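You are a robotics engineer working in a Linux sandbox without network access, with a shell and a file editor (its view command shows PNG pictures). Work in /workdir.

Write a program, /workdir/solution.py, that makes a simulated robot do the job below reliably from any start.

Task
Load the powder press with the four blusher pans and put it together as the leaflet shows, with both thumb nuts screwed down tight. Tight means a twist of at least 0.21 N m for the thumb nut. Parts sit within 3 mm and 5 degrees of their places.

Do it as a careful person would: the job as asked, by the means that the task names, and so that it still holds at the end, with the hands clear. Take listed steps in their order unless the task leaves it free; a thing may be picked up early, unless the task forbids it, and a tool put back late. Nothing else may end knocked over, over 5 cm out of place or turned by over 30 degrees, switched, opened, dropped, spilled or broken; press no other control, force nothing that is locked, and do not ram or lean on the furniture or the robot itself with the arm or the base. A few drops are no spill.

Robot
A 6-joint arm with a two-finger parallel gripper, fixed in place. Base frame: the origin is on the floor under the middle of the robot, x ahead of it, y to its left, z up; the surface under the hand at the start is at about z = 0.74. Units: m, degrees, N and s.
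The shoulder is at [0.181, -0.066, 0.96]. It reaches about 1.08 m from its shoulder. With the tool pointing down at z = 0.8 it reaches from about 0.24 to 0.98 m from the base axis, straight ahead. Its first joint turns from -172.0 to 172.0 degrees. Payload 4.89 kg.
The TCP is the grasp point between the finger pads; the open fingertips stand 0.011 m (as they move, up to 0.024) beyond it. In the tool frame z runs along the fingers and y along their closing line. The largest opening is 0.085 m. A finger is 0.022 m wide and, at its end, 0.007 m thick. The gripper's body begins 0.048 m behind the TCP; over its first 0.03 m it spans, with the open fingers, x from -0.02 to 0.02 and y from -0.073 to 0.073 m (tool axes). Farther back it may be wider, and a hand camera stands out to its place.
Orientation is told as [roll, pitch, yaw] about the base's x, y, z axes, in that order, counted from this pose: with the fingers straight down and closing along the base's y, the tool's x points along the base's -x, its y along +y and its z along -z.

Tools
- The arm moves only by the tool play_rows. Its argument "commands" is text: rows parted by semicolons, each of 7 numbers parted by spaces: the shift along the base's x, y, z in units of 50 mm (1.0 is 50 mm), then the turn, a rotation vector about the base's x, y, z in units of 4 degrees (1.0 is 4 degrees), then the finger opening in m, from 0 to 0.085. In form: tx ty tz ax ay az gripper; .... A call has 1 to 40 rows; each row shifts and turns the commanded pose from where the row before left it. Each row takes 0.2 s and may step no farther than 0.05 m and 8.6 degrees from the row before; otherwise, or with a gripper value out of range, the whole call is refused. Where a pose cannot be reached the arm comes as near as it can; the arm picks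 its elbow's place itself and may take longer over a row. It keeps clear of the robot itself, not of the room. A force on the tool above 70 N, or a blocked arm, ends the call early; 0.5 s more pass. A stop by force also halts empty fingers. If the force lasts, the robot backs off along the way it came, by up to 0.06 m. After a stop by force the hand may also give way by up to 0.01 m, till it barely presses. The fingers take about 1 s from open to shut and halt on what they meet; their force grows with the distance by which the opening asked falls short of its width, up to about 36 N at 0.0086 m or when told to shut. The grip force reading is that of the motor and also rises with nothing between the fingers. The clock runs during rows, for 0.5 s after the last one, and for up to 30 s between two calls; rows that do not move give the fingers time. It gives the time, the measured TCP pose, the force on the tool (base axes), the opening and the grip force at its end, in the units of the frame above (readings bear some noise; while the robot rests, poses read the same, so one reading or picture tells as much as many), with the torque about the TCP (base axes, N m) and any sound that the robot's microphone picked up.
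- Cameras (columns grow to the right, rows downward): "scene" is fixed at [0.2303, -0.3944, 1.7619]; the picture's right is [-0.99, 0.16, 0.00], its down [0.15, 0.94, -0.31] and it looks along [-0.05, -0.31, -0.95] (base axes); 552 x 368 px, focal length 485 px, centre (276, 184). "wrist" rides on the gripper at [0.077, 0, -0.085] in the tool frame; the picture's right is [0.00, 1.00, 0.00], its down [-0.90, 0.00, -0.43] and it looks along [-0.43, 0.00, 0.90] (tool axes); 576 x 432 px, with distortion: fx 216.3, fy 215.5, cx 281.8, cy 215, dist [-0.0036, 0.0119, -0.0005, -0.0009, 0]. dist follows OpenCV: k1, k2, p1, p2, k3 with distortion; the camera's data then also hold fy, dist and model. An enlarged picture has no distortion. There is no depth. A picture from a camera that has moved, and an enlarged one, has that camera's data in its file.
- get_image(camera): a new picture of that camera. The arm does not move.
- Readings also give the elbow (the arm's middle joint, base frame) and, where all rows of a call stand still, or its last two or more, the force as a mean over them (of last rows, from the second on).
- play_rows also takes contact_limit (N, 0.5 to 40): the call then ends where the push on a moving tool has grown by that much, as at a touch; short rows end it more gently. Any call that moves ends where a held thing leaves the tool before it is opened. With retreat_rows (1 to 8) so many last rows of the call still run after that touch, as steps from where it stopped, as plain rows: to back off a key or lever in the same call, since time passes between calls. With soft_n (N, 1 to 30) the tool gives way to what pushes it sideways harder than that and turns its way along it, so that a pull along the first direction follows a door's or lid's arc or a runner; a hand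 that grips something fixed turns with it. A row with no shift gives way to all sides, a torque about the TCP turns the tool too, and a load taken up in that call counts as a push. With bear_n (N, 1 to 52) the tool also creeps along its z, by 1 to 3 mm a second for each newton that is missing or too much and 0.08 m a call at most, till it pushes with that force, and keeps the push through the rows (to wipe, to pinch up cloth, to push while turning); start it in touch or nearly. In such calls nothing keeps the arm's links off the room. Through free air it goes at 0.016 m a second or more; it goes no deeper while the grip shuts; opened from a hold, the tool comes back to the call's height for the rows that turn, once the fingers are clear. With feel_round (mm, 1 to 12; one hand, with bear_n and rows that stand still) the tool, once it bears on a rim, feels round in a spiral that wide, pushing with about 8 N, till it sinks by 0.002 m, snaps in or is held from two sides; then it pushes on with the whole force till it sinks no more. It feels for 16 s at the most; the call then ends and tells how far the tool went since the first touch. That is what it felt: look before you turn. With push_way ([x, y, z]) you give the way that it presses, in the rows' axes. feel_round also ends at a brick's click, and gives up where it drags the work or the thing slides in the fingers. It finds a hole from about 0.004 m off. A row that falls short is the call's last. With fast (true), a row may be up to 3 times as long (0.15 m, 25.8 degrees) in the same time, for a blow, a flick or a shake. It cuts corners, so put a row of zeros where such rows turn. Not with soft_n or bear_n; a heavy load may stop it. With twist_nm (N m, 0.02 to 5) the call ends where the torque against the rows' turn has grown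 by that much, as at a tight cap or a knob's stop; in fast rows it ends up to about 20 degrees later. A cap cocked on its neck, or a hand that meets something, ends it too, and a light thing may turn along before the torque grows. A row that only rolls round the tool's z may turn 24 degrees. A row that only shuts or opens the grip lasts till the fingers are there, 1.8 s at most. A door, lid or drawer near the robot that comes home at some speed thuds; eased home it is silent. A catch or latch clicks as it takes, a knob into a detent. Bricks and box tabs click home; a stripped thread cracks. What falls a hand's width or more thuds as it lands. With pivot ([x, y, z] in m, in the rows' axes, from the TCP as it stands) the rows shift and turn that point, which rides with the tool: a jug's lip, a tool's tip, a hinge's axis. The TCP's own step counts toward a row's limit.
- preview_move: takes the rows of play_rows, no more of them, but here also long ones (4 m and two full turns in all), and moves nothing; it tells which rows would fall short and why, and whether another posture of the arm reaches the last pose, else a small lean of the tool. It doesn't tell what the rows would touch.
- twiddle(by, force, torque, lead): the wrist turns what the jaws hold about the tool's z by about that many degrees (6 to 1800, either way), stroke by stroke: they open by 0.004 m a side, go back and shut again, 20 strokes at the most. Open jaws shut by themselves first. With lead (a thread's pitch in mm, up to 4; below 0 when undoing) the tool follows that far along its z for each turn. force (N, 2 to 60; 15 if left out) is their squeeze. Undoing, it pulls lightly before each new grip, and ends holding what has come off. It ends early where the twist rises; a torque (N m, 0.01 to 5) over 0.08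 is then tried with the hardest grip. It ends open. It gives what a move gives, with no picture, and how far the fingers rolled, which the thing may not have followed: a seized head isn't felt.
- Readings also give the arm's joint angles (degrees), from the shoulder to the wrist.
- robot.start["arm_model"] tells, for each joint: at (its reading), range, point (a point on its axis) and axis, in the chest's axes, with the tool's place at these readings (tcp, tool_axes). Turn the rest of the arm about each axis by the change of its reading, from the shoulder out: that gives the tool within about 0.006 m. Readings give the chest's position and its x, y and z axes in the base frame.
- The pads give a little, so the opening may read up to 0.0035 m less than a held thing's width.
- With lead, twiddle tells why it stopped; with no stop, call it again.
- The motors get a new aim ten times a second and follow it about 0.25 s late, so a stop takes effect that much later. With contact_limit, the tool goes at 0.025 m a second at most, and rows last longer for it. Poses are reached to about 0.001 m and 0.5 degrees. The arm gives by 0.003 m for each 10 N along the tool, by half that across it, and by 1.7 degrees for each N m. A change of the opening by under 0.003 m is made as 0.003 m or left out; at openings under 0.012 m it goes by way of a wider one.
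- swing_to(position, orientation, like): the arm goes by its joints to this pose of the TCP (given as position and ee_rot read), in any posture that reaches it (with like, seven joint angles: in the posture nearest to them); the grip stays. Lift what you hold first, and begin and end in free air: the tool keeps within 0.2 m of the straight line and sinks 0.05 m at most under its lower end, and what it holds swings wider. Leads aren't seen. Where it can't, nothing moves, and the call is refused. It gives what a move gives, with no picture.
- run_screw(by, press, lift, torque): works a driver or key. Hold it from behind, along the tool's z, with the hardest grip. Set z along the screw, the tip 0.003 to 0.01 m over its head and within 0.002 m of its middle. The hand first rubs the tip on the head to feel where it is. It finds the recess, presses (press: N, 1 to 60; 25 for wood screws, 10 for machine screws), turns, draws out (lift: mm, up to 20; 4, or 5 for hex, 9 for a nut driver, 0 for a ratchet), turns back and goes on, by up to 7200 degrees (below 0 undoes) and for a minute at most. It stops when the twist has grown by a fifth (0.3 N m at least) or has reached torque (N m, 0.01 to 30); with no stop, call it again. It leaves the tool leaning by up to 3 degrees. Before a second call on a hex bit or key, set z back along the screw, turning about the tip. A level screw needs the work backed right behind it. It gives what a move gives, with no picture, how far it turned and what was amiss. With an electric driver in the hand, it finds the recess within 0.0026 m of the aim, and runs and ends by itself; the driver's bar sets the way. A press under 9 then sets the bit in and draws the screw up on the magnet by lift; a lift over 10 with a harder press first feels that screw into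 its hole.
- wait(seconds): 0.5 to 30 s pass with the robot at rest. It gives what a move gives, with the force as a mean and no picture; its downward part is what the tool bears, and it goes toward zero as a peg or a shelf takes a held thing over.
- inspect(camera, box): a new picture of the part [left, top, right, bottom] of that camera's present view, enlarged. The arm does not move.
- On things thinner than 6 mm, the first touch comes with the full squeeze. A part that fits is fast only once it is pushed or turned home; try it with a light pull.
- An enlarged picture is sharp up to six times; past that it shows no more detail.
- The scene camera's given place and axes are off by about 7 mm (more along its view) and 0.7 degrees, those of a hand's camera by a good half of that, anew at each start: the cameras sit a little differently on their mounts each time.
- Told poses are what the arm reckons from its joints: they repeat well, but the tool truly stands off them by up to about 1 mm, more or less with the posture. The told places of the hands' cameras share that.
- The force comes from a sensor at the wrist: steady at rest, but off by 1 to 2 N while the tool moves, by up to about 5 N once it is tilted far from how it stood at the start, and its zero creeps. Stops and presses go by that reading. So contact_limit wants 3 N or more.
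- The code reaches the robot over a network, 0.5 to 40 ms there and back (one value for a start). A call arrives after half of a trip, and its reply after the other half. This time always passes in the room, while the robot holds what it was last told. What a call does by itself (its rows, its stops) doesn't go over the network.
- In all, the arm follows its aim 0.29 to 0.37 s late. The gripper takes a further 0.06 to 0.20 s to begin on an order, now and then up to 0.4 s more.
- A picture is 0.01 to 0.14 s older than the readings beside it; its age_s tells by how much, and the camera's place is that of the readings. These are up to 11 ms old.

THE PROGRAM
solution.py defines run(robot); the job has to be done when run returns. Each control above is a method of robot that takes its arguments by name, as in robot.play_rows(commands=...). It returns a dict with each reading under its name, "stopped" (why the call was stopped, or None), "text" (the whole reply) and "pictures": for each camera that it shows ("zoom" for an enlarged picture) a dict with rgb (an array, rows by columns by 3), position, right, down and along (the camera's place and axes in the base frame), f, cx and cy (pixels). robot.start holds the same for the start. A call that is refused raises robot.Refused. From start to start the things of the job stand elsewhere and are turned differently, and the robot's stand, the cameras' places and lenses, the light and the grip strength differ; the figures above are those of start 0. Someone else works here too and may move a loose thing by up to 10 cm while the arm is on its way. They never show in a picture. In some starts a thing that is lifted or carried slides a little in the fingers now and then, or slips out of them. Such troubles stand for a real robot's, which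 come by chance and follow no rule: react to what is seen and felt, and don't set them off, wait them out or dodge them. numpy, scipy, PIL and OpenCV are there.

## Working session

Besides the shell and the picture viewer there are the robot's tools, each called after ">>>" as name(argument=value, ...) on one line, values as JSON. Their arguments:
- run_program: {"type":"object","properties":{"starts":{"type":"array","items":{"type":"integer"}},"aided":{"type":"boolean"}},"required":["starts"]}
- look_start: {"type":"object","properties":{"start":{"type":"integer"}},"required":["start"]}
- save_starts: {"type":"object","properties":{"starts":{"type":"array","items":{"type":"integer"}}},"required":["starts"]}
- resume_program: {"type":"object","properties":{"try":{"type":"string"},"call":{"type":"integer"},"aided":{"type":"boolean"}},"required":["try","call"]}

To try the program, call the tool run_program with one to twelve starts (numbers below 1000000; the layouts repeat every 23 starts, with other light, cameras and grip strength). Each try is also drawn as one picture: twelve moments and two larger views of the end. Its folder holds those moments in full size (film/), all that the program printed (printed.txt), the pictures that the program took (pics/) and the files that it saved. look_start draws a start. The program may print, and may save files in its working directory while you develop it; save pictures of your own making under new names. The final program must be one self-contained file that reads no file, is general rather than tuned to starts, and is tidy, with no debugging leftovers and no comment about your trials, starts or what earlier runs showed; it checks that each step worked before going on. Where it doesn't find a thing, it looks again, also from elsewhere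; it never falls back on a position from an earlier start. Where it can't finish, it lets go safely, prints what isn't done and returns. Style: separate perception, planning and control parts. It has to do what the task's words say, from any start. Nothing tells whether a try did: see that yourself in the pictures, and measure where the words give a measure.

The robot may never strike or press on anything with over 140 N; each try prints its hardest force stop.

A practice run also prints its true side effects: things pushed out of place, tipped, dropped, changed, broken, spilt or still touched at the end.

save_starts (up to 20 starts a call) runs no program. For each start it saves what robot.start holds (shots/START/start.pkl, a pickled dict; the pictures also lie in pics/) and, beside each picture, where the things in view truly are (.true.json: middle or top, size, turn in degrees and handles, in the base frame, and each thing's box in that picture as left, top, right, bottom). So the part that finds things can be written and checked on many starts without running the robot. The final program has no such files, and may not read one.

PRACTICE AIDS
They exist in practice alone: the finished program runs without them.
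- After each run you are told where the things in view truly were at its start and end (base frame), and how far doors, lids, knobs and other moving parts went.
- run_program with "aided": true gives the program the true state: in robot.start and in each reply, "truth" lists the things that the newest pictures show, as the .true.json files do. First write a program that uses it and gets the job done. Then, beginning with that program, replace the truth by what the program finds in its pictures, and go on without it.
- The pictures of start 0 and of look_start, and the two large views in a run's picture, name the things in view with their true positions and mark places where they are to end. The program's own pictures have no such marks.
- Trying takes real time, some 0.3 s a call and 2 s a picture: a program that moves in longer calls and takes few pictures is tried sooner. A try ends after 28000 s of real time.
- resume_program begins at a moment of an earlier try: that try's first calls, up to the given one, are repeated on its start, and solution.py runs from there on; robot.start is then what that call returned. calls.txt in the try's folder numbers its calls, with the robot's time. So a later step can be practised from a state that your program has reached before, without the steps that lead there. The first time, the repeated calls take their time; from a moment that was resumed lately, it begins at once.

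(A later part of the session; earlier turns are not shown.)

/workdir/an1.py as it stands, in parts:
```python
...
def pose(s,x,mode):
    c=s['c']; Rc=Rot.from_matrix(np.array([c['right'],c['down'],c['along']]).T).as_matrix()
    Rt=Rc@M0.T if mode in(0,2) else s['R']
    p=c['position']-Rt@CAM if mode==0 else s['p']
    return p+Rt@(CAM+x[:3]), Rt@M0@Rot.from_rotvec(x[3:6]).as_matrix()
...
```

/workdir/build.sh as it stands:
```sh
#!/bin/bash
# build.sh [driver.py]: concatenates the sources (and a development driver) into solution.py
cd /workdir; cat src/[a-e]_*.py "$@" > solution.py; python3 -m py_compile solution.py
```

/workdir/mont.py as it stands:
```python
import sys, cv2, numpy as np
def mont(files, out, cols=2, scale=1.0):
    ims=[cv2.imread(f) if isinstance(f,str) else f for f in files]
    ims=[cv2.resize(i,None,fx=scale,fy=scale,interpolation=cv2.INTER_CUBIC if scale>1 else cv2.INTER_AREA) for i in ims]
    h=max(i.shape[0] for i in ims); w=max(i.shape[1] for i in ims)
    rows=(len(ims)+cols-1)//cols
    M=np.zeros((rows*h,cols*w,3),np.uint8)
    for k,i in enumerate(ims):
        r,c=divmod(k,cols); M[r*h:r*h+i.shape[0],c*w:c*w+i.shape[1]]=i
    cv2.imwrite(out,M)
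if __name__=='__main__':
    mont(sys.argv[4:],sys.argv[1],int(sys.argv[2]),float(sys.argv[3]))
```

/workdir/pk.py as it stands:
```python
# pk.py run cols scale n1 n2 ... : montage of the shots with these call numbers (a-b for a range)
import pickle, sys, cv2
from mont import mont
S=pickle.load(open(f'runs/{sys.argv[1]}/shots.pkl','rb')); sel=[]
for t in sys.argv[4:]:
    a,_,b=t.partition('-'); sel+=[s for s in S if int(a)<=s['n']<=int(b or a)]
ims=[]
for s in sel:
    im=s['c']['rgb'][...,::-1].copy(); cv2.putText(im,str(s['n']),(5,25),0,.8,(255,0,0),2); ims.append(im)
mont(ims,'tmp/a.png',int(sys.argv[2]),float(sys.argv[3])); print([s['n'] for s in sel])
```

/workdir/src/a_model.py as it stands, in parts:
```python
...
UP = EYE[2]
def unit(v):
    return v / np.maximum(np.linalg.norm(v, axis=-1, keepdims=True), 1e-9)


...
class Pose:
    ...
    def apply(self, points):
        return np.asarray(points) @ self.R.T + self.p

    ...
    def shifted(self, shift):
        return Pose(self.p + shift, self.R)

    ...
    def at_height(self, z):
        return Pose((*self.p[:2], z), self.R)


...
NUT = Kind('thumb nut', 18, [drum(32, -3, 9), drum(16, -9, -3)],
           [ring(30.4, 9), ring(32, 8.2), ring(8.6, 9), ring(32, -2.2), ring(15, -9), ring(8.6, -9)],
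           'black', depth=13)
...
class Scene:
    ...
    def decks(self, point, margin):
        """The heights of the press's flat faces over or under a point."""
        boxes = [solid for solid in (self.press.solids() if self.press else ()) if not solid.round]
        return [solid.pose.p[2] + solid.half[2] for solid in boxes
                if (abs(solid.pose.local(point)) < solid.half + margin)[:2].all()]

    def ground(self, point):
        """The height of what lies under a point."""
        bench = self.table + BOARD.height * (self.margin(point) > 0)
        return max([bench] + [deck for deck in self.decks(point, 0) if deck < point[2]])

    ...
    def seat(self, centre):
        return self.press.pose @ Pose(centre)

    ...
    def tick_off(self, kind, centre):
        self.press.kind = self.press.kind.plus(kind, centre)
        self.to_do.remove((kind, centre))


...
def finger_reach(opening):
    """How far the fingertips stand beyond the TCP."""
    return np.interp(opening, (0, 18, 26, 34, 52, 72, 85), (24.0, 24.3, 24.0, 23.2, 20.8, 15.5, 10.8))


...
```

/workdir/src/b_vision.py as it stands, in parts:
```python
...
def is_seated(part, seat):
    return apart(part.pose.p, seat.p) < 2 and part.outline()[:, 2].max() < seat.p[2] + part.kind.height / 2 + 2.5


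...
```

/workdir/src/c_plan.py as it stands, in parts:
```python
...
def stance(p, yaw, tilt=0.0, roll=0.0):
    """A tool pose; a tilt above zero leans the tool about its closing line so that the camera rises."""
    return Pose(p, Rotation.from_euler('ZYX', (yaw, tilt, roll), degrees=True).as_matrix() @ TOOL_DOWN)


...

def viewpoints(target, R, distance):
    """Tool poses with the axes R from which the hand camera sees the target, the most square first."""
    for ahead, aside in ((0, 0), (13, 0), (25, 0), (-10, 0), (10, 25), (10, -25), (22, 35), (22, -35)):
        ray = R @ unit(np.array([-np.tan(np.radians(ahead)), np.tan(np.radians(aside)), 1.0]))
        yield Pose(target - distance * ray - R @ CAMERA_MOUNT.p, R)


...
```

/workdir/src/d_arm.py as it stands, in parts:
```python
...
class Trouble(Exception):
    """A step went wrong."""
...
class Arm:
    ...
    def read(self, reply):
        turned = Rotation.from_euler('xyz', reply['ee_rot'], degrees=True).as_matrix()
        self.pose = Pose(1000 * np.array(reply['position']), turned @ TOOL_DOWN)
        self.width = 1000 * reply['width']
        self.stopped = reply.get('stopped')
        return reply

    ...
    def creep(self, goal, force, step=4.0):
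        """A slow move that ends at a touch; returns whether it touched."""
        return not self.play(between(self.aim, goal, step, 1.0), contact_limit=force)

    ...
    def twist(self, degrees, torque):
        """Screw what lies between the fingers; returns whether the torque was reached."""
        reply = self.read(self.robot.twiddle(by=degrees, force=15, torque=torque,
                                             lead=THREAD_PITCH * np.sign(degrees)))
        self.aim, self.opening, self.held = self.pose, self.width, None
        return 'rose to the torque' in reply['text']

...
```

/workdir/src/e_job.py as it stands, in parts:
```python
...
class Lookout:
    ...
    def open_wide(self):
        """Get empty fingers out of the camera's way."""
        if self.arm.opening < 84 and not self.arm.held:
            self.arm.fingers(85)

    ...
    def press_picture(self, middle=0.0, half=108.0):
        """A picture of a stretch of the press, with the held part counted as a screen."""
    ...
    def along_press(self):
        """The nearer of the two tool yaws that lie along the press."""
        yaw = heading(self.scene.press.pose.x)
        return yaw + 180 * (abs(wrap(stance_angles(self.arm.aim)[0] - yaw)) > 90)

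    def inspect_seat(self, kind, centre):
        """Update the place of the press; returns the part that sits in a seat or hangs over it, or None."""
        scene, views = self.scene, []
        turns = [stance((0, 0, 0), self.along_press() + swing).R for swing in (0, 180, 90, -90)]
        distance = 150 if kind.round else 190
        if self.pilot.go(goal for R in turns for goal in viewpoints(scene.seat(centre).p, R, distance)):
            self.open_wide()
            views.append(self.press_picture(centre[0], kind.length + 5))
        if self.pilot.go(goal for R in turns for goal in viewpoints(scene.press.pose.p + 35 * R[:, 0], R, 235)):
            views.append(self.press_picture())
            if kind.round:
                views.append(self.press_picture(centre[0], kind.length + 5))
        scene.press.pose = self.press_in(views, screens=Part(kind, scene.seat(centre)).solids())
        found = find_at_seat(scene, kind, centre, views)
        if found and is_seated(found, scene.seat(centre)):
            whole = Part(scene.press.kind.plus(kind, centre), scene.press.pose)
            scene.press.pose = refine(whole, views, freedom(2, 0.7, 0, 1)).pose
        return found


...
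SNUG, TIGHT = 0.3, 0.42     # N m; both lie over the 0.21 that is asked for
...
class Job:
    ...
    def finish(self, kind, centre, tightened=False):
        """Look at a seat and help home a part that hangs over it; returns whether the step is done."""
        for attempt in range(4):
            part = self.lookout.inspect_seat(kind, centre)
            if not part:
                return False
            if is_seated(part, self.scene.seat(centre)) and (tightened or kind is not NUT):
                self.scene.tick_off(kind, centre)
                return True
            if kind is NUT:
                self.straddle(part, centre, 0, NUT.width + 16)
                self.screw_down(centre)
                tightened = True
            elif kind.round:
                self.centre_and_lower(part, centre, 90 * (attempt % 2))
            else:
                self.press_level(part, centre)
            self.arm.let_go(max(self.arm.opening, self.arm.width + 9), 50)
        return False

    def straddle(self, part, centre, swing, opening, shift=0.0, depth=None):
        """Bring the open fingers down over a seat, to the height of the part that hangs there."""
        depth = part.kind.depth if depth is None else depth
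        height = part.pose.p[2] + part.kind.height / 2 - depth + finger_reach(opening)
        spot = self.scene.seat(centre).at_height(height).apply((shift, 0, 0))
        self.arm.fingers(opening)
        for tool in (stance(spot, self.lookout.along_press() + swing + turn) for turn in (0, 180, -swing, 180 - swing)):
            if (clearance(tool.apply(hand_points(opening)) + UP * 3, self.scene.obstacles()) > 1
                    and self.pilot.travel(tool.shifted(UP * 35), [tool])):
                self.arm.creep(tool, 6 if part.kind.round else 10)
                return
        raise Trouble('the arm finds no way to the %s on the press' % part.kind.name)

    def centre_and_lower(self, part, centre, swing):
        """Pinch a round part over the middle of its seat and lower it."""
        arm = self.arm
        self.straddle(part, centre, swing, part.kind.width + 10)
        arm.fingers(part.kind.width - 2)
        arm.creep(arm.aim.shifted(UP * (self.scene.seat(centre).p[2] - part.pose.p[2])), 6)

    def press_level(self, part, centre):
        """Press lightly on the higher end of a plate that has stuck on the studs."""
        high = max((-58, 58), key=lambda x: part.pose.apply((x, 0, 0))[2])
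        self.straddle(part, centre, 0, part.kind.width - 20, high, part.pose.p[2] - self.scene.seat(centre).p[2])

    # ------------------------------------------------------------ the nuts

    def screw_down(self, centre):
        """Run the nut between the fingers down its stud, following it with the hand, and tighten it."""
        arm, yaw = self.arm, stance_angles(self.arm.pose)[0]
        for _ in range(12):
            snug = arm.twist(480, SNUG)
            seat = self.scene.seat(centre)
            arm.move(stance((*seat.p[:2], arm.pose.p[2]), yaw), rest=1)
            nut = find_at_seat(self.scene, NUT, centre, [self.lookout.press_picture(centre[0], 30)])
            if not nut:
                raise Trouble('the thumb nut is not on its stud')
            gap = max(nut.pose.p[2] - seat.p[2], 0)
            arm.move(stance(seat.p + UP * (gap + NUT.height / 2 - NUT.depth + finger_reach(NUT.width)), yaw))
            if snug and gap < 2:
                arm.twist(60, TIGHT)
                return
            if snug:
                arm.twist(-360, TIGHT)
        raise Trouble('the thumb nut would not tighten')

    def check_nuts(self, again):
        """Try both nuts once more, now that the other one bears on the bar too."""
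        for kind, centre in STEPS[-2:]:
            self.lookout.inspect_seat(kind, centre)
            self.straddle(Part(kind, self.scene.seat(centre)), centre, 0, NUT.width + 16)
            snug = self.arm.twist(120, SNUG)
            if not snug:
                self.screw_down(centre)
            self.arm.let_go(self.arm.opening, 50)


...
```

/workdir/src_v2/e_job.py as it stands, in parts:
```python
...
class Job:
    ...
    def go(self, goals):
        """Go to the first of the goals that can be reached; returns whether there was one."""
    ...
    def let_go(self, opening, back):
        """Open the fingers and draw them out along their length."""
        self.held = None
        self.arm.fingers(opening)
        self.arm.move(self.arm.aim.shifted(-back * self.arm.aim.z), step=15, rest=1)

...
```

View /workdir/runs/020_start74/film.png

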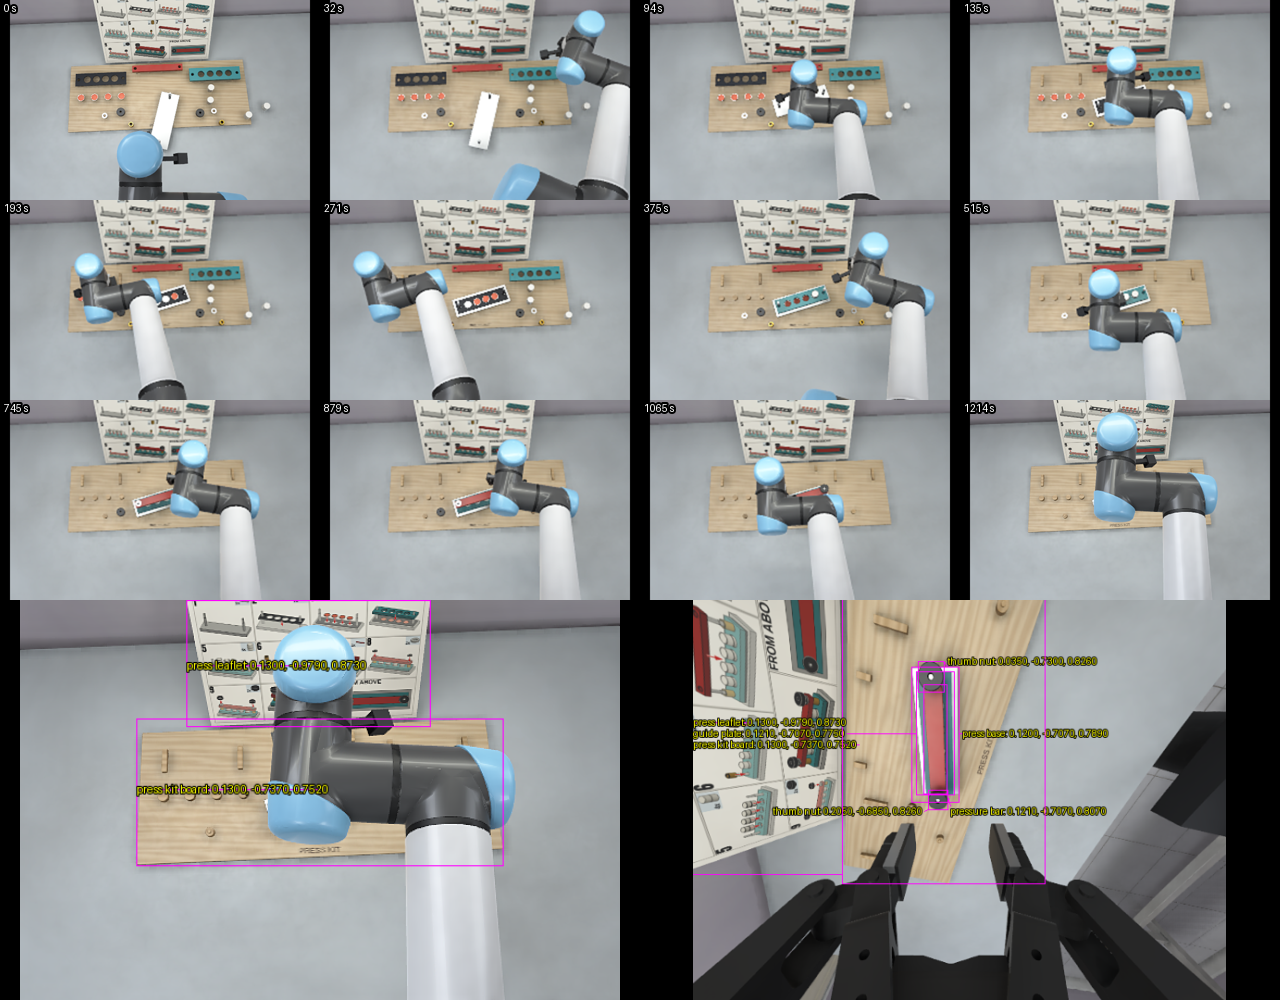

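```bash
cd /workdir && cat > ed.py <<'EOF'
def edit(p, *pairs):
    p='/workdir/src/'+p if '/' not in p else p
    s=open(p).read()
    for a,b in zip(pairs[::2],pairs[1::2]):
        assert s.count(a)==1,(a,s.count(a)); s=s.replace(a,b)
    open(p,'w').write(s)
EOF
python3 - <<'EOF'
from ed import edit
edit('c_plan.py','''def viewpoints(target, R, distance):
    """Tool poses with the axes R from which the hand camera sees the target, the most square first."""
    for ahead, aside in ((0, 0), (13, 0), (25, 0), (-10, 0), (10, 25), (10, -25), (22, 35), (22, -35)):
        ray = R @ unit(np.array([-np.tan(np.radians(ahead)), np.tan(np.radians(aside)), 1.0]))
''','''def viewpoints(target, R, distance, slant=0.0):
    """Tool poses with the axes R from which the hand camera sees the target, first at the sideways slant asked."""
    for ahead, aside in ((0, slant), (13, slant), (25, slant), (-10, slant), (10, 25), (10, -25), (22, 35), (22, -35)):
        ray = R @ unit(np.array([-np.tan(np.radians(ahead)), np.tan(np.radians(aside)), 1.0]))
''')
edit('e_job.py','''        scene, views = self.scene, []
        turns = [stance((0, 0, 0), self.along_press() + swing).R for swing in (0, 180, 90, -90)]
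        distance = 150 if kind.round else 190
        if self.pilot.go(goal for R in turns for goal in viewpoints(scene.seat(centre).p, R, distance)):
            self.open_wide()
            views.append(self.press_picture(centre[0], kind.length + 5))
        if self.pilot.go(goal for R in turns for goal in viewpoints(scene.press.pose.p + 35 * R[:, 0], R, 235)):
            views.append(self.press_picture())
            if kind.round:
                views.append(self.press_picture(centre[0], kind.length + 5))
''','''        scene, views = self.scene, []
        turns = [stance((0, 0, 0), self.along_press() + swing).R for swing in (0, 180, 90, -90)]
        if self.pilot.go(goal for R in turns for goal in viewpoints(scene.seat(centre).p, R, 190, 30)):
            self.open_wide()
            views.append(self.press_picture(centre[0], kind.length + 5))
        if self.pilot.go(goal for R in turns for goal in viewpoints(scene.press.pose.p + 35 * R[:, 0], R, 235, -24)):
            views.append(self.press_picture())
            if kind.round:
                views.append(self.press_picture(centre[0], kind.length + 5))
''',
'''            if is_seated(part, self.scene.seat(centre)) and (tightened or kind is not NUT):
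                self.scene.tick_off(kind, centre)
                return True
            if kind is NUT:
                self.straddle(part, centre, 0, NUT.width + 16)
                self.screw_down(centre)
                tightened = True
            elif kind.round:
                self.centre_and_lower(part, centre, 90 * (attempt % 2))
            else:
                self.press_level(part, centre)
            self.arm.let_go(max(self.arm.opening, self.arm.width + 9), 50)
        return False
''','''            if is_seated(part, self.scene.seat(centre)) and (tightened or kind is not NUT):
                break
            if kind is NUT:
                self.straddle(part, centre, 0, NUT.width + 16)
                self.screw_down(centre)
                self.arm.let_go(self.arm.opening, 50)
                tightened = True
            elif kind.round:
                self.centre_and_lower(part, centre, 90 * (attempt % 2))
            elif self.press_level(part, centre):
                break
        else:
            return False
        self.scene.tick_off(kind, centre)
        return True
''',
'''        depth = part.kind.depth if depth is None else depth
        height = part.pose.p[2] + part.kind.height / 2 - depth + finger_reach(opening)
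        spot = self.scene.seat(centre).at_height(height).apply((shift, 0, 0))
''','''        seat = self.scene.seat(centre)
        if tips is None:
            tips = max(part.pose.p[2] + part.kind.height / 2 - part.kind.depth, self.scene.ground(part.pose.p) + 0.3)
        spot = seat.at_height(tips + finger_reach(opening)).apply((shift, 0, 0))
''',
'''swing, opening, shift=0.0, depth=None):
        """Bring the open fingers down over a seat, to the height of the part that hangs there."""''',
'''swing, opening, shift=0.0, tips=None):
        """Bring the open fingers down over a seat, round the part that hangs there or to the height `tips`."""''',
'''        arm.creep(arm.aim.shifted(UP * (self.scene.seat(centre).p[2] - part.pose.p[2])), 6)

    def press_level(self, part, centre):
        """Press lightly on the higher end of a plate that has stuck on the studs."""
        high = max((-58, 58), key=lambda x: part.pose.apply((x, 0, 0))[2])
        self.straddle(part, centre, 0, part.kind.width - 20, high, part.pose.p[2] - self.scene.seat(centre).p[2])
''','''        arm.creep(arm.aim.shifted(UP * (self.scene.seat(centre).p[2] - part.pose.p[2])), 6)
        arm.let_go(part.kind.width + 10, 50)

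    def press_level(self, part, centre):
        """Press lightly on the higher end of a plate; returns whether the fingertips felt it in its seat."""
        arm, top = self.arm, self.scene.seat(centre).p[2] + part.kind.height / 2
        high = max((-58, 58), key=lambda x: part.pose.apply((x, 0, 0))[2])
        self.straddle(part, centre, 0, part.kind.width - 20, high, top - 2)
        down = arm.pose.p[2] - finger_reach(arm.width) < top + 2
        arm.let_go(arm.opening, 50)
        return down
''',
'''                arm.twist(60, TIGHT)
                return
            if snug:
                arm.twist(-360, TIGHT)
        raise Trouble('the thumb nut would not tighten')
''','''                if arm.twist(120, TIGHT):
                    return
            elif snug:
                arm.twist(-360, TIGHT)
        raise Trouble('the thumb nut would not tighten')
''',
'''            snug = self.arm.twist(120, SNUG)
            if not snug:
''','''            if not self.arm.twist(120, TIGHT):
''')
edit('a_model.py','''        return max([bench] + [deck for deck in self.decks(point, 0) if deck < point[2]])''','''        return max([bench] + [deck for deck in self.decks(point, 0) if deck < point[2] + 3])''')
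EOF
grep -n "ground(" src/*.py; sed -i "s/re.sub(r'\\\\s+', ' ', R_\[0\].last\['text'\])\[:150\]/R_[0].last['text'].strip().split(chr(10))[-1][:200] if not o else ''/" drv4.py; grep -n "trace(Arm, 'twist'" drv4.py
```

```text
src/a_model.py:311:    def ground(self, point):
src/c_plan.py:192:    for grip in grip_options(part, scene.ground(part.pose.p)):
src/c_plan.py:262:        centre = (*spot[:2], scene.ground(spot) - shape[:, 2].min())
src/e_job.py:510:            tips = max(part.pose.p[2] + part.kind.height / 2 - part.kind.depth, self.scene.ground(part.pose.p) + 0.3)
54:trace(Arm, 'twist', after=lambda s, o, *a: '%s %s z %.1f | %s' % (a, o, s.pose.p[2], R_[0].last['text'].strip().split(chr(10))[-1][:200] if not o else ''))
```

```bash
cd /workdir && ./build.sh devkit.py drv4.py
```

```text
(no output)
```

>>> run_program(starts=[93,94,95,96,98,99,100,102,103], aided=true)

```text
start 93: the program ran to its end; ended at 388 s after 331 calls; force stops 0; side effects: none; picture: runs/021_start93/film.png
truly, at the start (base frame, m): press base middle [0.33, -0.707, 0.789], turned -180.0 degrees; nest plate middle [0.555, -0.807, 0.761], turned -180.0 degrees; guide plate middle [0.105, -0.807, 0.765], turned -180.0 degrees; pressure bar middle [0.33, -0.842, 0.765], turned -180.0 degrees; blusher pan middle [0.63, -0.732, 0.764], turned -180.0 degrees; punch middle [0.213, -0.577, 0.752], turned -1.0 degrees; blusher pan middle [0.578, -0.732, 0.764], turned 180.0 degrees; punch middle [0.027, -0.616, 0.764], turned 57.0 degrees; blusher pan middle [0.526, -0.732, 0.764], turned -180.0 degrees; punch middle [0.269, -0.637, 0.764], turned -2.0 degrees; blusher pan middle [0.474, -0.732, 0.764], turned -180.0 degrees; punch middle [0.137, -0.721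, 0.764], turned 163.0 degrees; stop sleeve middle [0.625, -0.615, 0.759], turned -103.0 degrees; thick washer middle [0.538, -0.657, 0.763], turned -180.0 degrees; stop sleeve middle [0.092, -0.621, 0.759], turned 5.0 degrees; thick washer middle [0.122, -0.657, 0.763], turned -180.0 degrees
truly, at the end (base frame, m): press base middle [0.314, -0.705, 0.789], turned 179.0 degrees; nest plate middle [0.314, -0.705, 0.796], turned 179.0 degrees; guide plate middle [0.095, -0.807, 0.765], turned -180.0 degrees; pressure bar middle [0.32, -0.841, 0.765], turned 180.0 degrees; blusher pan middle [0.62, -0.732, 0.764], turned 180.0 degrees; punch middle [0.213, -0.577, 0.752], turned -1.0 degrees; blusher pan middle [0.568, -0.732, 0.764], turned 180.0 degrees; punch middle [0.017, -0.615, 0.764], turned 57.0 degrees; blusher pan middle [0.516, -0.732, 0.764], turned 180.0 degrees; punch middle [0.259, -0.636, 0.764], turned -2.0 degrees; blusher pan middle [0.464, -0.732, 0.764], turned 180.0 degrees; punch middle [0.127, -0.72, 0.764], turned 163.0 degrees; stop sleeve middle [0.615, -0.615, 0.759], turned -103.0 degrees; thick washer middle [0.528, -0.657, 0.763], turned 180.0 degrees; stop sleeve middle [0.082, -0.62, 0.759], turned 5.0 degrees; thick washer middle [0.112, -0.656, 0.763], turned 180.0 degrees
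left 17 calls 331 previews 67 wall 1310 ['the nest plate is not in its seat', 'again@0', 'the part slipped out of the fingers', 'again@0', 'the press is not where it was seen', 'again@0', 'the part slipped out of the fingers', 'again@0', 'no nest plate was found']

start 94: the program ran to its end; ended at 1250 s after 807 calls; force stops 0; side effects: none; picture: runs/021_start94/film.png
truly, at the start (base frame, m): press base middle [0.23, -0.757, 0.789], turned 180.0 degrees; nest plate middle [0.455, -0.857, 0.761], turned 180.0 degrees; guide plate middle [0.005, -0.857, 0.765], turned 180.0 degrees; pressure bar middle [0.23, -0.892, 0.765], turned 180.0 degrees; blusher pan middle [0.53, -0.782, 0.764], turned 180.0 degrees; punch middle [-0.119, -0.664, 0.764], turned 100.0 degrees; blusher pan middle [0.478, -0.782, 0.764], turned 180.0 degrees; punch middle [-0.026, -0.656, 0.764], turned 65.0 degrees; blusher pan middle [0.426, -0.782, 0.764], turned 180.0 degrees; punch middle [0.034, -0.782, 0.764], turned 180.0 degrees; blusher pan middle [0.374, -0.782, 0.764], turned 180.0 degrees; punch middle [0.242, -0.68, 0.764], turned -116.0 degrees; stop sleeve middle [0.564, -0.687, 0.759], turned 7.0 degrees; thick washer middle [0.438, -0.707, 0.763], turned 180.0 degrees; stop sleeve middle [0.292, -0.658, 0.759], turned -177.0 degrees; thick washer middle [0.022, -0.707, 0.763], turned 180.0 degrees
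truly, at the end (base frame, m): press base middle [0.23, -0.757, 0.789], turned 180.0 degrees; nest plate middle [0.23, -0.757, 0.767], turned 180.0 degrees; guide plate middle [0.23, -0.757, 0.775], turned 180.0 degrees; pressure bar middle [0.23, -0.757, 0.807], turned 180.0 degrees; punch middle [0.284, -0.758, 0.785], turned 99.0 degrees; stop sleeve middle [0.318, -0.757, 0.791], turned 7.0 degrees; thick washer middle [0.317, -0.757, 0.815], turned 180.0 degrees; thumb nut middle [0.142, -0.757, 0.826], turned 90.0 degrees; thumb nut middle [0.318, -0.757, 0.826], turned -134.0 degrees; press kit board middle [0.23, -0.787, 0.752], turned 180.0 degrees; press leaflet middle [0.23, -1.029, 0.873], turned -180.0 degrees
left 0 calls 807 previews 178 wall 2142 ['the part slipped out of the fingers', 'again@4']

start 95: the program ran to its end; ended at 1095 s after 704 calls; force stops 0; side effects: none; picture: runs/021_start95/film.png
truly, at the start (base frame, m): press base middle [0.408, 0.592, 0.789], turned -45.0 degrees; nest plate middle [0.32, 0.822, 0.761], turned -45.0 degrees; guide plate middle [0.638, 0.503, 0.765], turned -45.0 degrees; pressure bar middle [0.503, 0.687, 0.765], turned -45.0 degrees; blusher pan middle [0.214, 0.822, 0.764], turned -45.0 degrees; punch middle [0.566, 0.329, 0.764], turned -173.0 degrees; blusher pan middle [0.25, 0.785, 0.764], turned -45.0 degrees; punch middle [0.696, 0.288, 0.755], turned -123.0 degrees; blusher pan middle [0.287, 0.748, 0.764], turned -45.0 degrees; punch middle [0.476, 0.459, 0.764], turned -2.0 degrees; blusher pan middle [0.324, 0.711, 0.764], turned -45.0 degrees; punch middle [0.528, 0.508, 0.764], turned -45.0 degrees; stop sleeve middle [0.144, 0.887, 0.75], turned -15.0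 degrees; thick washer middle [0.226, 0.704, 0.763], turned -45.0 degrees; stop sleeve middle [0.458, 0.306, 0.75], turned 133.0 degrees; thick washer middle [0.52, 0.409, 0.763], turned -45.0 degrees
truly, at the end (base frame, m): press base middle [0.408, 0.592, 0.789], turned -45.0 degrees; nest plate middle [0.408, 0.592, 0.767], turned -45.0 degrees; guide plate middle [0.409, 0.592, 0.775], turned -45.0 degrees; pressure bar middle [0.408, 0.592, 0.807], turned -45.0 degrees; punch middle [0.37, 0.631, 0.785], turned -123.0 degrees; stop sleeve middle [0.346, 0.654, 0.791], turned -15.0 degrees; thick washer middle [0.347, 0.654, 0.815], turned -46.0 degrees; thumb nut middle [0.346, 0.654, 0.826], turned -33.0 degrees; thumb nut middle [0.47, 0.53, 0.826], turned 65.0 degrees; press kit board middle [0.429, 0.613, 0.752], turned -45.0 degrees; press leaflet middle [0.61, 0.779, 0.873], turned -46.0 degrees
left 0 calls 704 previews 162 wall 1953 []

start 96: the program ran to its end; ended at 489 s after 1907 calls; force stops 0; side effects: none; picture: runs/021_start96/film.png
truly, at the start (base frame, m): press base middle [0.19, -0.646, 0.788], turned -101.0 degrees; nest plate middle [0.405, -0.807, 0.761], turned 180.0 degrees; guide plate middle [-0.045, -0.807, 0.765], turned 180.0 degrees; pressure bar middle [0.18, -0.842, 0.765], turned 180.0 degrees; blusher pan middle [0.48, -0.732, 0.764], turned -180.0 degrees; punch middle [-0.067, -0.54, 0.755], turned -81.0 degrees; blusher pan middle [0.428, -0.732, 0.764], turned 180.0 degrees; punch middle [-0.135, -0.569, 0.752], turned -179.0 degrees; blusher pan middle [0.376, -0.732, 0.764], turned 180.0 degrees; punch middle [0.087, -0.731, 0.764], turned 20.0 degrees; blusher pan middle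 [0.324, -0.732, 0.764], turned 180.0 degrees; punch middle [0.085, -0.679, 0.764], turned -36.0 degrees; stop sleeve middle [0.409, -0.541, 0.75], turned 114.0 degrees; thick washer middle [0.388, -0.657, 0.763], turned 180.0 degrees; stop sleeve middle [-0.139, -0.717, 0.759], turned -46.0 degrees; thick washer middle [-0.028, -0.657, 0.763], turned 180.0 degrees
truly, at the end (base frame, m): press base middle [0.17, -0.541, 0.78], turned 180.0 degrees; nest plate middle [0.17, -0.542, 0.758], turned 180.0 degrees; guide plate middle [0.17, -0.541, 0.766], turned 180.0 degrees; pressure bar middle [0.18, -0.842, 0.765], turned 180.0 degrees; blusher pan middle [0.225, -0.542, 0.759], turned 177.0 degrees; punch middle [-0.067, -0.54, 0.755], turned -81.0 degrees; blusher pan middle [0.188, -0.542, 0.759], turned 180.0 degrees; punch middle [-0.135, -0.569, 0.752], turned -179.0 degrees; punch middle [0.152, -0.541, 0.776], turned 20.0 degrees; punch middle [0.115, -0.541, 0.776], turned -36.0 degrees; stop sleeve middle [0.409, -0.541, 0.75], turned 114.0 degrees; thick washer middle [0.388, -0.657, 0.763], turned 180.0 degrees; thick washer middle [-0.028, -0.657, 0.763], turned 180.0 degrees; thumb nut middle [0.279, -0.71, 0.758], turned 75.0 degrees; thumb nut middle [0.016, -0.704, 0.758], turned -30.0 degrees; press kit board middle [0.18, -0.737, 0.752], turned 180.0 degrees
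left 9 calls 1907 previews 1571 wall 990 ['the arm finds no way to put the punch down']

start 98: the program ran to its end; ended at 1358 s after 940 calls; force stops 0; side effects: none; picture: runs/021_start98/film.png
truly, at the start (base frame, m): press base middle [0.18, -0.707, 0.789], turned 180.0 degrees; nest plate middle [0.405, -0.807, 0.761], turned 180.0 degrees; guide plate middle [-0.045, -0.807, 0.765], turned 180.0 degrees; pressure bar middle [0.18, -0.842, 0.765], turned 180.0 degrees; blusher pan middle [0.48, -0.732, 0.764], turned 180.0 degrees; punch middle [-0.058, -0.709, 0.764], turned 162.0 degrees; blusher pan middle [0.428, -0.732, 0.764], turned 180.0 degrees; punch middle [-0.09, -0.869, 0.764], turned 39.0 degrees; blusher pan middle [0.376, -0.732, 0.764], turned 180.0 degrees; punch middle [0.09, -0.629, 0.764], turned 38.0 degrees; blusher pan middle [0.324, -0.732, 0.764], turned 180.0 degrees; punch middle [0.036, -0.732, 0.764], turned 180.0 degrees; stop sleeve middle [0.442, -0.913, 0.75], turned 145.0 degrees; thick washer middle [0.388, -0.657, 0.763], turned -180.0 degrees; stop sleeve middle [-0.182, -0.77, 0.749], turned 92.0 degrees; thick washer middle [-0.028, -0.657, 0.763], turned -180.0 degrees
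truly, at the end (base frame, m): press base middle [0.18, -0.707, 0.789], turned 180.0 degrees; nest plate middle [0.18, -0.708, 0.767], turned -180.0 degrees; guide plate middle [0.18, -0.708, 0.775], turned 180.0 degrees; pressure bar middle [0.18, -0.708, 0.807], turned 180.0 degrees; punch middle [0.234, -0.708, 0.785], turned 40.0 degrees; stop sleeve middle [0.268, -0.708, 0.791], turned -52.0 degrees; thick washer middle [0.268, -0.708, 0.815], turned 180.0 degrees; thumb nut middle [0.092, -0.707, 0.826], turned -53.0 degrees; thumb nut middle [0.268, -0.707, 0.826], turned 154.0 degrees; press kit board middle [0.18, -0.737, 0.752], turned 180.0 degrees; press leaflet middle [0.18, -0.979, 0.873], turned -180.0 degrees
left 0 calls 940 previews 208 wall 2318 ['the punch is not where it was seen', 'again@6', 'the part slipped out of the fingers', 'again@10']

start 99: the program ran to its end; ended at 1090 s after 715 calls; force stops 0; side effects: none; picture: runs/021_start99/film.png
truly, at the start (base frame, m): press base middle [0.28, -0.757, 0.789], turned 180.0 degrees; nest plate middle [0.505, -0.857, 0.761], turned 180.0 degrees; guide plate middle [0.055, -0.857, 0.765], turned 180.0 degrees; pressure bar middle [0.28, -0.892, 0.765], turned 180.0 degrees; blusher pan middle [0.58, -0.782, 0.764], turned 180.0 degrees; punch middle [-0.087, -0.736, 0.755], turned 3.0 degrees; blusher pan middle [0.528, -0.782, 0.764], turned 180.0 degrees; punch middle [0.249, -0.668, 0.764], turned -105.0 degrees; blusher pan middle [0.476, -0.782, 0.764], turned 180.0 degrees; punch middle [0.073, -0.754, 0.764], turned 153.0 degrees; blusher pan middle [0.424, -0.782, 0.764], turned 180.0 degrees; punch middle [0.13, -0.767, 0.764], turned 97.0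 degrees; stop sleeve middle [0.49, -0.586, 0.75], turned 152.0 degrees; thick washer middle [0.488, -0.707, 0.763], turned 180.0 degrees; stop sleeve middle [0.019, -0.783, 0.759], turned 87.0 degrees; thick washer middle [0.072, -0.707, 0.763], turned 180.0 degrees
truly, at the end (base frame, m): press base middle [0.28, -0.757, 0.789], turned 180.0 degrees; nest plate middle [0.28, -0.757, 0.767], turned 180.0 degrees; guide plate middle [0.28, -0.757, 0.775], turned 180.0 degrees; pressure bar middle [0.28, -0.757, 0.807], turned 180.0 degrees; punch middle [0.334, -0.757, 0.785], turned 3.0 degrees; stop sleeve middle [0.368, -0.758, 0.791], turned 152.0 degrees; thick washer middle [0.368, -0.758, 0.815], turned -180.0 degrees; thumb nut middle [0.368, -0.757, 0.826], turned 149.0 degrees; thumb nut middle [0.192, -0.757, 0.826], turned 33.0 degrees; press kit board middle [0.28, -0.787, 0.752], turned 180.0 degrees; press leaflet middle [0.28, -1.037, 0.873], turned 180.0 degrees
left 0 calls 715 previews 163 wall 1841 []

start 100: the program ran to its end; ended at 1191 s after 781 calls; force stops 0; side effects: none; picture: runs/021_start100/film.png
truly, at the start (base frame, m): press base middle [0.247, -0.682, 0.789], turned 10.0 degrees; nest plate middle [0.458, -0.854, 0.761], turned 180.0 degrees; guide plate middle [0.008, -0.852, 0.765], turned 180.0 degrees; pressure bar middle [0.233, -0.888, 0.765], turned 180.0 degrees; blusher pan middle [0.533, -0.78, 0.764], turned 180.0 degrees; punch middle [-0.151, -0.826, 0.752], turned -94.0 degrees; blusher pan middle [0.481, -0.78, 0.764], turned 180.0 degrees; punch middle [-0.074, -0.796, 0.764], turned 69.0 degrees; blusher pan middle [0.429, -0.779, 0.764], turned 180.0 degrees; punch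 middle [0.037, -0.777, 0.764], turned 180.0 degrees; blusher pan middle [0.377, -0.779, 0.764], turned 180.0 degrees; punch middle [0.13, -0.774, 0.764], turned 80.0 degrees; stop sleeve middle [0.459, -0.668, 0.759], turned 147.0 degrees; thick washer middle [0.442, -0.704, 0.763], turned 180.0 degrees; stop sleeve middle [0.019, -0.543, 0.75], turned 89.0 degrees; thick washer middle [0.026, -0.702, 0.763], turned 180.0 degrees
truly, at the end (base frame, m): press base middle [0.247, -0.683, 0.789], turned 9.0 degrees; nest plate middle [0.246, -0.683, 0.767], turned -171.0 degrees; guide plate middle [0.246, -0.683, 0.775], turned -171.0 degrees; pressure bar middle [0.247, -0.683, 0.807], turned -171.0 degrees; punch middle [0.3, -0.674, 0.785], turned 70.0 degrees; stop sleeve middle [0.334, -0.669, 0.791], turned 84.0 degrees; thick washer middle [0.333, -0.669, 0.815], turned 174.0 degrees; thumb nut middle [0.16, -0.697, 0.826], turned 135.0 degrees; thumb nut middle [0.333, -0.668, 0.826], turned 141.0 degrees; press kit board middle [0.233, -0.783, 0.752], turned 180.0 degrees; press leaflet middle [0.267, -1.03, 0.873], turned -180.0 degrees
left 0 calls 781 previews 175 wall 1985 []

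start 102: the program ran to its end; ended at 414 s after 1702 calls; force stops 0; side effects: none; picture: runs/021_start102/film.png
truly, at the start (base frame, m): press base middle [0.225, -0.665, 0.788], turned 88.0 degrees; nest plate middle [0.455, -0.807, 0.761], turned 180.0 degrees; guide plate middle [0.005, -0.807, 0.765], turned 180.0 degrees; pressure bar middle [0.23, -0.842, 0.765], turned 180.0 degrees; blusher pan middle [0.53, -0.732, 0.764], turned 180.0 degrees; punch middle [-0.106, -0.713, 0.764], turned -170.0 degrees; blusher pan middle [0.478, -0.732, 0.764], turned 180.0 degrees; punch middle [-0.016, -0.527, 0.755], turned 112.0 degrees; blusher pan middle [0.426, -0.732, 0.764], turned 180.0 degrees; punch middle [0.034, -0.732, 0.764], turned -180.0 degrees; blusher pan middle [0.374, -0.732, 0.764], turned 180.0 degrees; punch middle [0.086, -0.732, 0.764], turned -180.0 degrees; stop sleeve middle [0.532, -0.663, 0.759], turned -7.0 degrees; thick washer middle [0.438, -0.657, 0.763], turned 180.0 degrees; stop sleeve middle [-0.009, -0.58, 0.749], turned 177.0 degrees; thick washer middle [0.022, -0.657, 0.763], turned 180.0 degrees
truly, at the end (base frame, m): press base middle [0.219, -0.543, 0.78], turned 0.0 degrees; nest plate middle [0.219, -0.543, 0.758], turned 180.0 degrees; guide plate middle [0.219, -0.543, 0.766], turned 180.0 degrees; pressure bar middle [0.23, -0.842, 0.765], turned 180.0 degrees; blusher pan middle [0.274, -0.543, 0.759], turned 179.0 degrees; blusher pan middle [0.238, -0.543, 0.759], turned -180.0 degrees; punch middle [-0.017, -0.528, 0.755], turned 112.0 degrees; blusher pan middle [0.201, -0.543, 0.759], turned -178.0 degrees; punch middle [0.034, -0.732, 0.764], turned 180.0 degrees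; punch middle [0.165, -0.542, 0.776], turned -180.0 degrees; stop sleeve middle [0.532, -0.663, 0.759], turned -8.0 degrees; thick washer middle [0.438, -0.657, 0.763], turned 180.0 degrees; stop sleeve middle [-0.009, -0.58, 0.749], turned 177.0 degrees; thick washer middle [0.022, -0.657, 0.763], turned 180.0 degrees; thumb nut middle [0.302, -0.71, 0.758], turned -19.0 degrees; thumb nut middle [0.108, -0.662, 0.758], turned -68.0 degrees
left 10 calls 1702 previews 1423 wall 887 ['the arm finds no way to put the punch down']

start 103: the program ran to its end; ended at 1679 s after 1251 calls; force stops 0; side effects: none; picture: runs/021_start103/film.png
truly, at the start (base frame, m): press base middle [0.204, -0.628, 0.788], turned 60.0 degrees; nest plate middle [0.455, -0.807, 0.761], turned 180.0 degrees; guide plate middle [0.005, -0.807, 0.765], turned 180.0 degrees; pressure bar middle [0.23, -0.842, 0.765], turned 180.0 degrees; blusher pan middle [0.53, -0.732, 0.764], turned 180.0 degrees; punch middle [-0.031, -0.655, 0.764], turned -123.0 degrees; blusher pan middle [0.478, -0.732, 0.764], turned -180.0 degrees; blusher pan middle [0.426, -0.732, 0.764], turned 180.0 degrees; punch middle [0.043, -0.698, 0.764], turned -78.0 degrees; blusher pan middle [0.374, -0.732, 0.764], turned 180.0 degrees; punch middle [0.086, -0.732, 0.764], turned -180.0 degrees; stop sleeve middle [0.365, -0.584, 0.749], turned 3.0 degrees; thick washer middle [0.438, -0.657, 0.763], turned 180.0 degrees; stop sleeve middle [0.09, -0.581, 0.749], turned -180.0 degrees; thick washer middle [0.022, -0.657, 0.763], turned -180.0 degrees; thumb nut middle [0.35, -0.672, 0.758], turned -27.0 degrees
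truly, at the end (base frame, m): press base middle [0.221, -0.513, 0.78], turned 15.0 degrees; nest plate middle [0.221, -0.513, 0.758], turned -165.0 degrees; guide plate middle [0.221, -0.513, 0.766], turned -165.0 degrees; pressure bar middle [0.221, -0.513, 0.798], turned -165.0 degrees; punch middle [0.274, -0.499, 0.776], turned -123.0 degrees; punch middle [0.169, -0.527, 0.776], turned -28.0 degrees; punch middle [0.203, -0.518, 0.776], turned -77.0 degrees; punch middle [0.239, -0.508, 0.776], turned 180.0 degrees; thick washer middle [0.305, -0.49, 0.806], turned -179.0 degrees; thumb nut middle [0.35, -0.685, 0.762], turned -24.0 degrees; thumb nut middle [0.136, -0.536, 0.817], turned 92.0 degrees; press kit board middle [0.23, -0.737, 0.752], turned 180.0 degrees
left 1 calls 1251 previews 322 wall 2724 ['the part slipped out of the fingers', 'again@10', 'out of reach', 'again@10', 'the part slipped out of the fingers', 'again@14', 'the part slipped out of the fingers', 'again@14', 'the part slipped out of the fingers', 'again@16', 'the arm finds no way to take the thumb nut', 'again@16', 'no thumb nut was found']
```

```bash
cd /workdir; awk '/steady_base/{p=1} p' runs/021_start93/log.txt | cut -c1-250 | grep -v -E "^ +<" | head -60; grep "calibrate_camera ->" runs/021_start93/log.txt
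```

```text
   39/  49  steady_base False
   79/  54   refind -> True <press base [ 329.73 -706.98  756.04] tilt 0.0 yaw 0.0 s 0.60 err [-0.27  0.02 -0.96] 0.0>
   84/  60   press_in -> <press base [ 330.1  -707.32  755.95] tilt 0.0 yaw 0.1 s 0.00 err [ 0.1  -0.32 -1.05] 0.1>
   84/  60   inspect_seat -> None None press <press base [ 330.1  -707.32  755.95] tilt 0.0 yaw 0.1 s 0.00 err [ 0.1  -0.32 -1.05] 0.1>
   84/  60  === STEP 0 nest plate  wall 336 cpu 69
   84/  60  take <nest plate [ 555.08 -806.7   759.57] tilt 0.7 yaw -0.0 s 0.68 err [ 0.08  0.3  -1.43] -0.0> (0, 0, 10)
   84/  61   choose_grip -> Grip([ 530.8  -806.96  781.17] [ -0.16 -11.87   0.71] rest False open 66 cost 5.1)
   87/  64   refind -> True <nest plate [ 555.14 -806.95  760.23] tilt 0.0 yaw -0.1 s 0.68 err [ 0.14  0.05 -0.77] -0.1>
   87/  65   choose_grip -> Grip([ 530.82 -806.92  781.11] [ -0.06 -12.     0.  ] rest False open 66 cost 4.8)
   89/  68   refind -> True <nest plate [ 555.16 -806.97  760.16] tilt 0.0 yaw -0.0 s 0.68 err [ 0.16  0.03 -0.84] -0.0>
   94/  71   creep -> touched False miss [-0.33  0.17  0.55] F [ 0.   0.2 -0.2]
   96/  73   creep -> touched False miss [-0.33 -0.93  0.15] F [ 0.  -0.1 -0.2]
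   99/  77   check_hand -> in hand [-19.53   0.05  25.67] swing 11.9 w 52.0 <nest plate [ 554.8  -807.3   785.31] tilt 0.2 yaw 0.0 s 0.63 err [-0.2  -0.3  -0.69] 0.0>
   99/  77  insert (0, 0, 10)
  102/  81   press_in -> <press base [ 329.9  -706.97  756.44] tilt 0.0 yaw -0.0 s 0.00 err [-0.1   0.03 -0.56] -0.0>
  104/  84   check_hand -> in hand [-19.49   0.08  25.65] swing 11.9 w 52.0 <nest plate [ 330.16 -706.94  844.62] tilt 0.0 yaw 0.1 s 0.66 err [ 0.16  0.06 -0.38] 0.1>
  108/  86   creep -> touched True miss [ 0.67 -0.11 37.18] F [ 0.4  0.4 -1.3]
  108/  87   check_hand -> in hand [-18.48   0.03  29.23] swing 19.2 w 52.0 <nest plate [ 330.51 -707.48  796.91] tilt 7.3 yaw -0.0 s 0.58 err [ 0.51 -0.48 -1.09] -0.0>
  111/  89  finish nest plate (0, 0, 10)
  116/  96   press_in -> <press base [ 330.07 -707.16  755.84] tilt 0.0 yaw 0.0 s 0.00 err [ 0.07 -0.16 -1.16] 0.0>
  116/  96   inspect_seat -> None None press <press base [ 330.07 -707.16  755.84] tilt 0.0 yaw 0.0 s 0.00 err [ 0.07 -0.16 -1.16] 0.0>
  116/  96  finish -> False
  116/  96  !! TROUBLE Trouble('the nest plate is not in its seat')
  116/  96  free_hand
  119/  98  === STEP 0 nest plate AGAIN wall 382 cpu 72
  125/ 116  finish nest plate (0, 0, 10)
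  136/ 122   press_in -> <press base [ 330.13 -707.09  756.18] tilt 0.0 yaw -0.0 s 0.00 err [ 0.13 -0.09 -0.82] -0.0>
  136/ 122   inspect_seat -> <nest plate [ 330.74 -707.43  796.76] tilt 6.4 yaw -0.5 s 0.45 err [-0.26 -0.43  0.76] -0.5> [ 0.61 -0.34 30.58] press <press base [ 330.13 -707.09  756.18] tilt 0.0 yaw -0.0 s 0.00 err [ 0.13 -0.09 -0.82] -0.0>
  136/ 122   press_level <nest plate [ 330.74 -707.43  796.76] tilt 6.4 yaw -0.5 s 0.45 err [-0.26 -0.43  0.76] -0.5> (0, 0, 10)
  136/ 122    straddle <nest plate [ 330.74 -707.43  796.76] tilt 6.4 yaw -0.5 s 0.45 err [-0.26 -0.43  0.76] -0.5> (0, 0, 10) 0 32.0 -58 766.1760259845177
  142/ 126     creep -> touched True miss [ 0.77 -3.95 40.92] F [ 1.1 -2.   0.9]
  150/ 135   press_in -> <press base [ 328.78 -702.61  756.11] tilt 0.0 yaw -1.3 s 0.00 err [-0.22 -0.61 -0.89] -0.3>
  150/ 135   inspect_seat -> <nest plate [ 329.48 -702.11  796.45] tilt 7.1 yaw -1.6 s 0.45 err [ 0.48 -0.11  0.45] -0.6> [ 0.69  0.5  30.34] press <press base [ 328.78 -702.61  756.11] tilt 0.0 yaw -1.3 s 0.00 err [-0.22 -0.61 -0.89] -0.3>
  150/ 135   press_level <nest plate [ 329.48 -702.11  796.45] tilt 7.1 yaw -1.6 s 0.45 err [ 0.48 -0.11  0.45] -0.6> (0, 0, 10)
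  150/ 135    straddle <nest plate [ 329.48 -702.11  796.45] tilt 7.1 yaw -1.6 s 0.45 err [ 0.48 -0.11  0.45] -0.6> (0, 0, 10) 0 32.0 -58 766.1096038550374
  157/ 139     ##  play_rows stopped in row 2: the held thing left the tool; the commanded pose is now the measured one | t: 157.2 position: [0.2716, -0.7026, 0.8204] ee_rot: [0.8, 0.3, 178.3] contact_force: [2.3, -3.6, -0.2] torque: [-0.13, -0.03, 0
  157/ 139     !! TROUBLE in creep Trouble('the part slipped out of the fingers')
  157/ 139  free_hand
  159/ 141  === STEP 0 nest plate AGAIN wall 444 cpu 80
  166/ 160  finish nest plate (0, 0, 10)
  177/ 166   press_in -> <press base [ 326.87 -694.5   756.01] tilt 0.3 yaw -3.9 s 0.00 err [-0.13 -0.5  -0.99] 0.1>
  177/ 166   inspect_seat -> <nest plate [ 327.2  -694.06  795.82] tilt 6.7 yaw -4.2 s 0.37 err [ 0.2  -0.06 -0.18] -0.2> [ 0.33  0.4  29.81] press <press base [ 326.87 -694.5   756.01] tilt 0.3 yaw -3.9 s 0.00 err [-0.13 -0.5  -0.99] 0.1>
  177/ 166   press_level <nest plate [ 327.2  -694.06  795.82] tilt 6.7 yaw -4.2 s 0.37 err [ 0.2  -0.06 -0.18] -0.2> (0, 0, 10)
  177/ 166    straddle <nest plate [ 327.2  -694.06  795.82] tilt 6.7 yaw -4.2 s 0.37 err [ 0.2  -0.06 -0.18] -0.2> (0, 0, 10) 0 32.0 -58 766.0087469733569
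  184/ 170     creep -> touched True miss [-0.21 -0.76 31.78] F [1.7 2.  2.1]
  192/ 179   press_in -> <press base [ 321.04 -702.92  756.25] tilt 0.3 yaw -1.3 s 0.00 err [ 0.04  1.08 -0.75] -0.3>
  192/ 179   inspect_seat -> <nest plate [ 321.49 -703.47  796.11] tilt 8.5 yaw -0.8 s 0.40 err [-0.51  0.53 -0.89] -0.8> [ 0.45 -0.6  29.86] press <press base [ 321.04 -702.92  756.25] tilt 0.3 yaw -1.3 s 0.00 err [ 0.04  1.08 -0.75] -0.3>
  192/ 179   press_level <nest plate [ 321.49 -703.47  796.11] tilt 8.5 yaw -0.8 s 0.40 err [-0.51  0.53 -0.89] -0.8> (0, 0, 10)
  192/ 179    straddle <nest plate [ 321.49 -703.47  796.11] tilt 8.5 yaw -0.8 s 0.40 err [-0.51  0.53 -0.89] -0.8> (0, 0, 10) 0 32.0 -58 766.2498654463108
  199/ 183     creep -> touched True miss [-0.36 -0.19 31.14] F [-0.3  2.1  1.4]
  208/ 192   !! TROUBLE in press_in Trouble('the press is not where it was seen')
  208/ 192  free_hand
  209/ 194  === STEP 0 nest plate AGAIN wall 515 cpu 88
  215/ 212  finish nest plate (0, 0, 10)
  227/ 218   press_in -> <press base [ 315.03 -712.81  756.05] tilt 0.2 yaw 1.9 s 0.00 err [ 0.03  0.19 -0.95] -0.1>
  227/ 218   inspect_seat -> <nest plate [ 315.77 -713.38  796.72] tilt 6.3 yaw 1.7 s 0.46 err [-0.23 -0.38  0.72] -0.3> [ 0.76 -0.53 30.66] press <press base [ 315.03 -712.81  756.05] tilt 0.2 yaw 1.9 s 0.00 err [ 0.03  0.19 -0.95] -0.1>
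  227/ 218   press_level <nest plate [ 315.77 -713.38  796.72] tilt 6.3 yaw 1.7 s 0.46 err [-0.23 -0.38  0.72] -0.3> (0, 0, 10)
  227/ 218    straddle <nest plate [ 315.77 -713.38  796.72] tilt 6.3 yaw 1.7 s 0.46 err [-0.23 -0.38  0.72] -0.3> (0, 0, 10) 0 32.0 -58 766.0514056145428
  233/ 222     creep -> touched True miss [-0.54 -1.41 39.95] F [-0.1 -3.8  4.3]
  236/ 224    ##  play_rows stopped in row 1: the held thing left the tool; the commanded pose is now the measured one | t: 235.5 position: [0.257, -0.714, 0.8363] ee_rot: [0.3, 0.2, -178.2] contact_force: [-0.6, 0.0, -0.1] torque: [-0.02, -0.08, 0.0
   39/  49   calibrate_camera -> <guide plate [ 105.08 -806.84  764.28] tilt 0.0 yaw -0.0 s 0.66 err [ 0.08  0.16 -0.72] -0.0> mount [ 76.77   1.31 -79.44]
```

```bash
cd /workdir && python3 pk.py 021_start93 4 0.6 84 87 92-96 119-122 131-135
```

```text
[84, 87, 93, 96, 119, 122, 132, 135]
```

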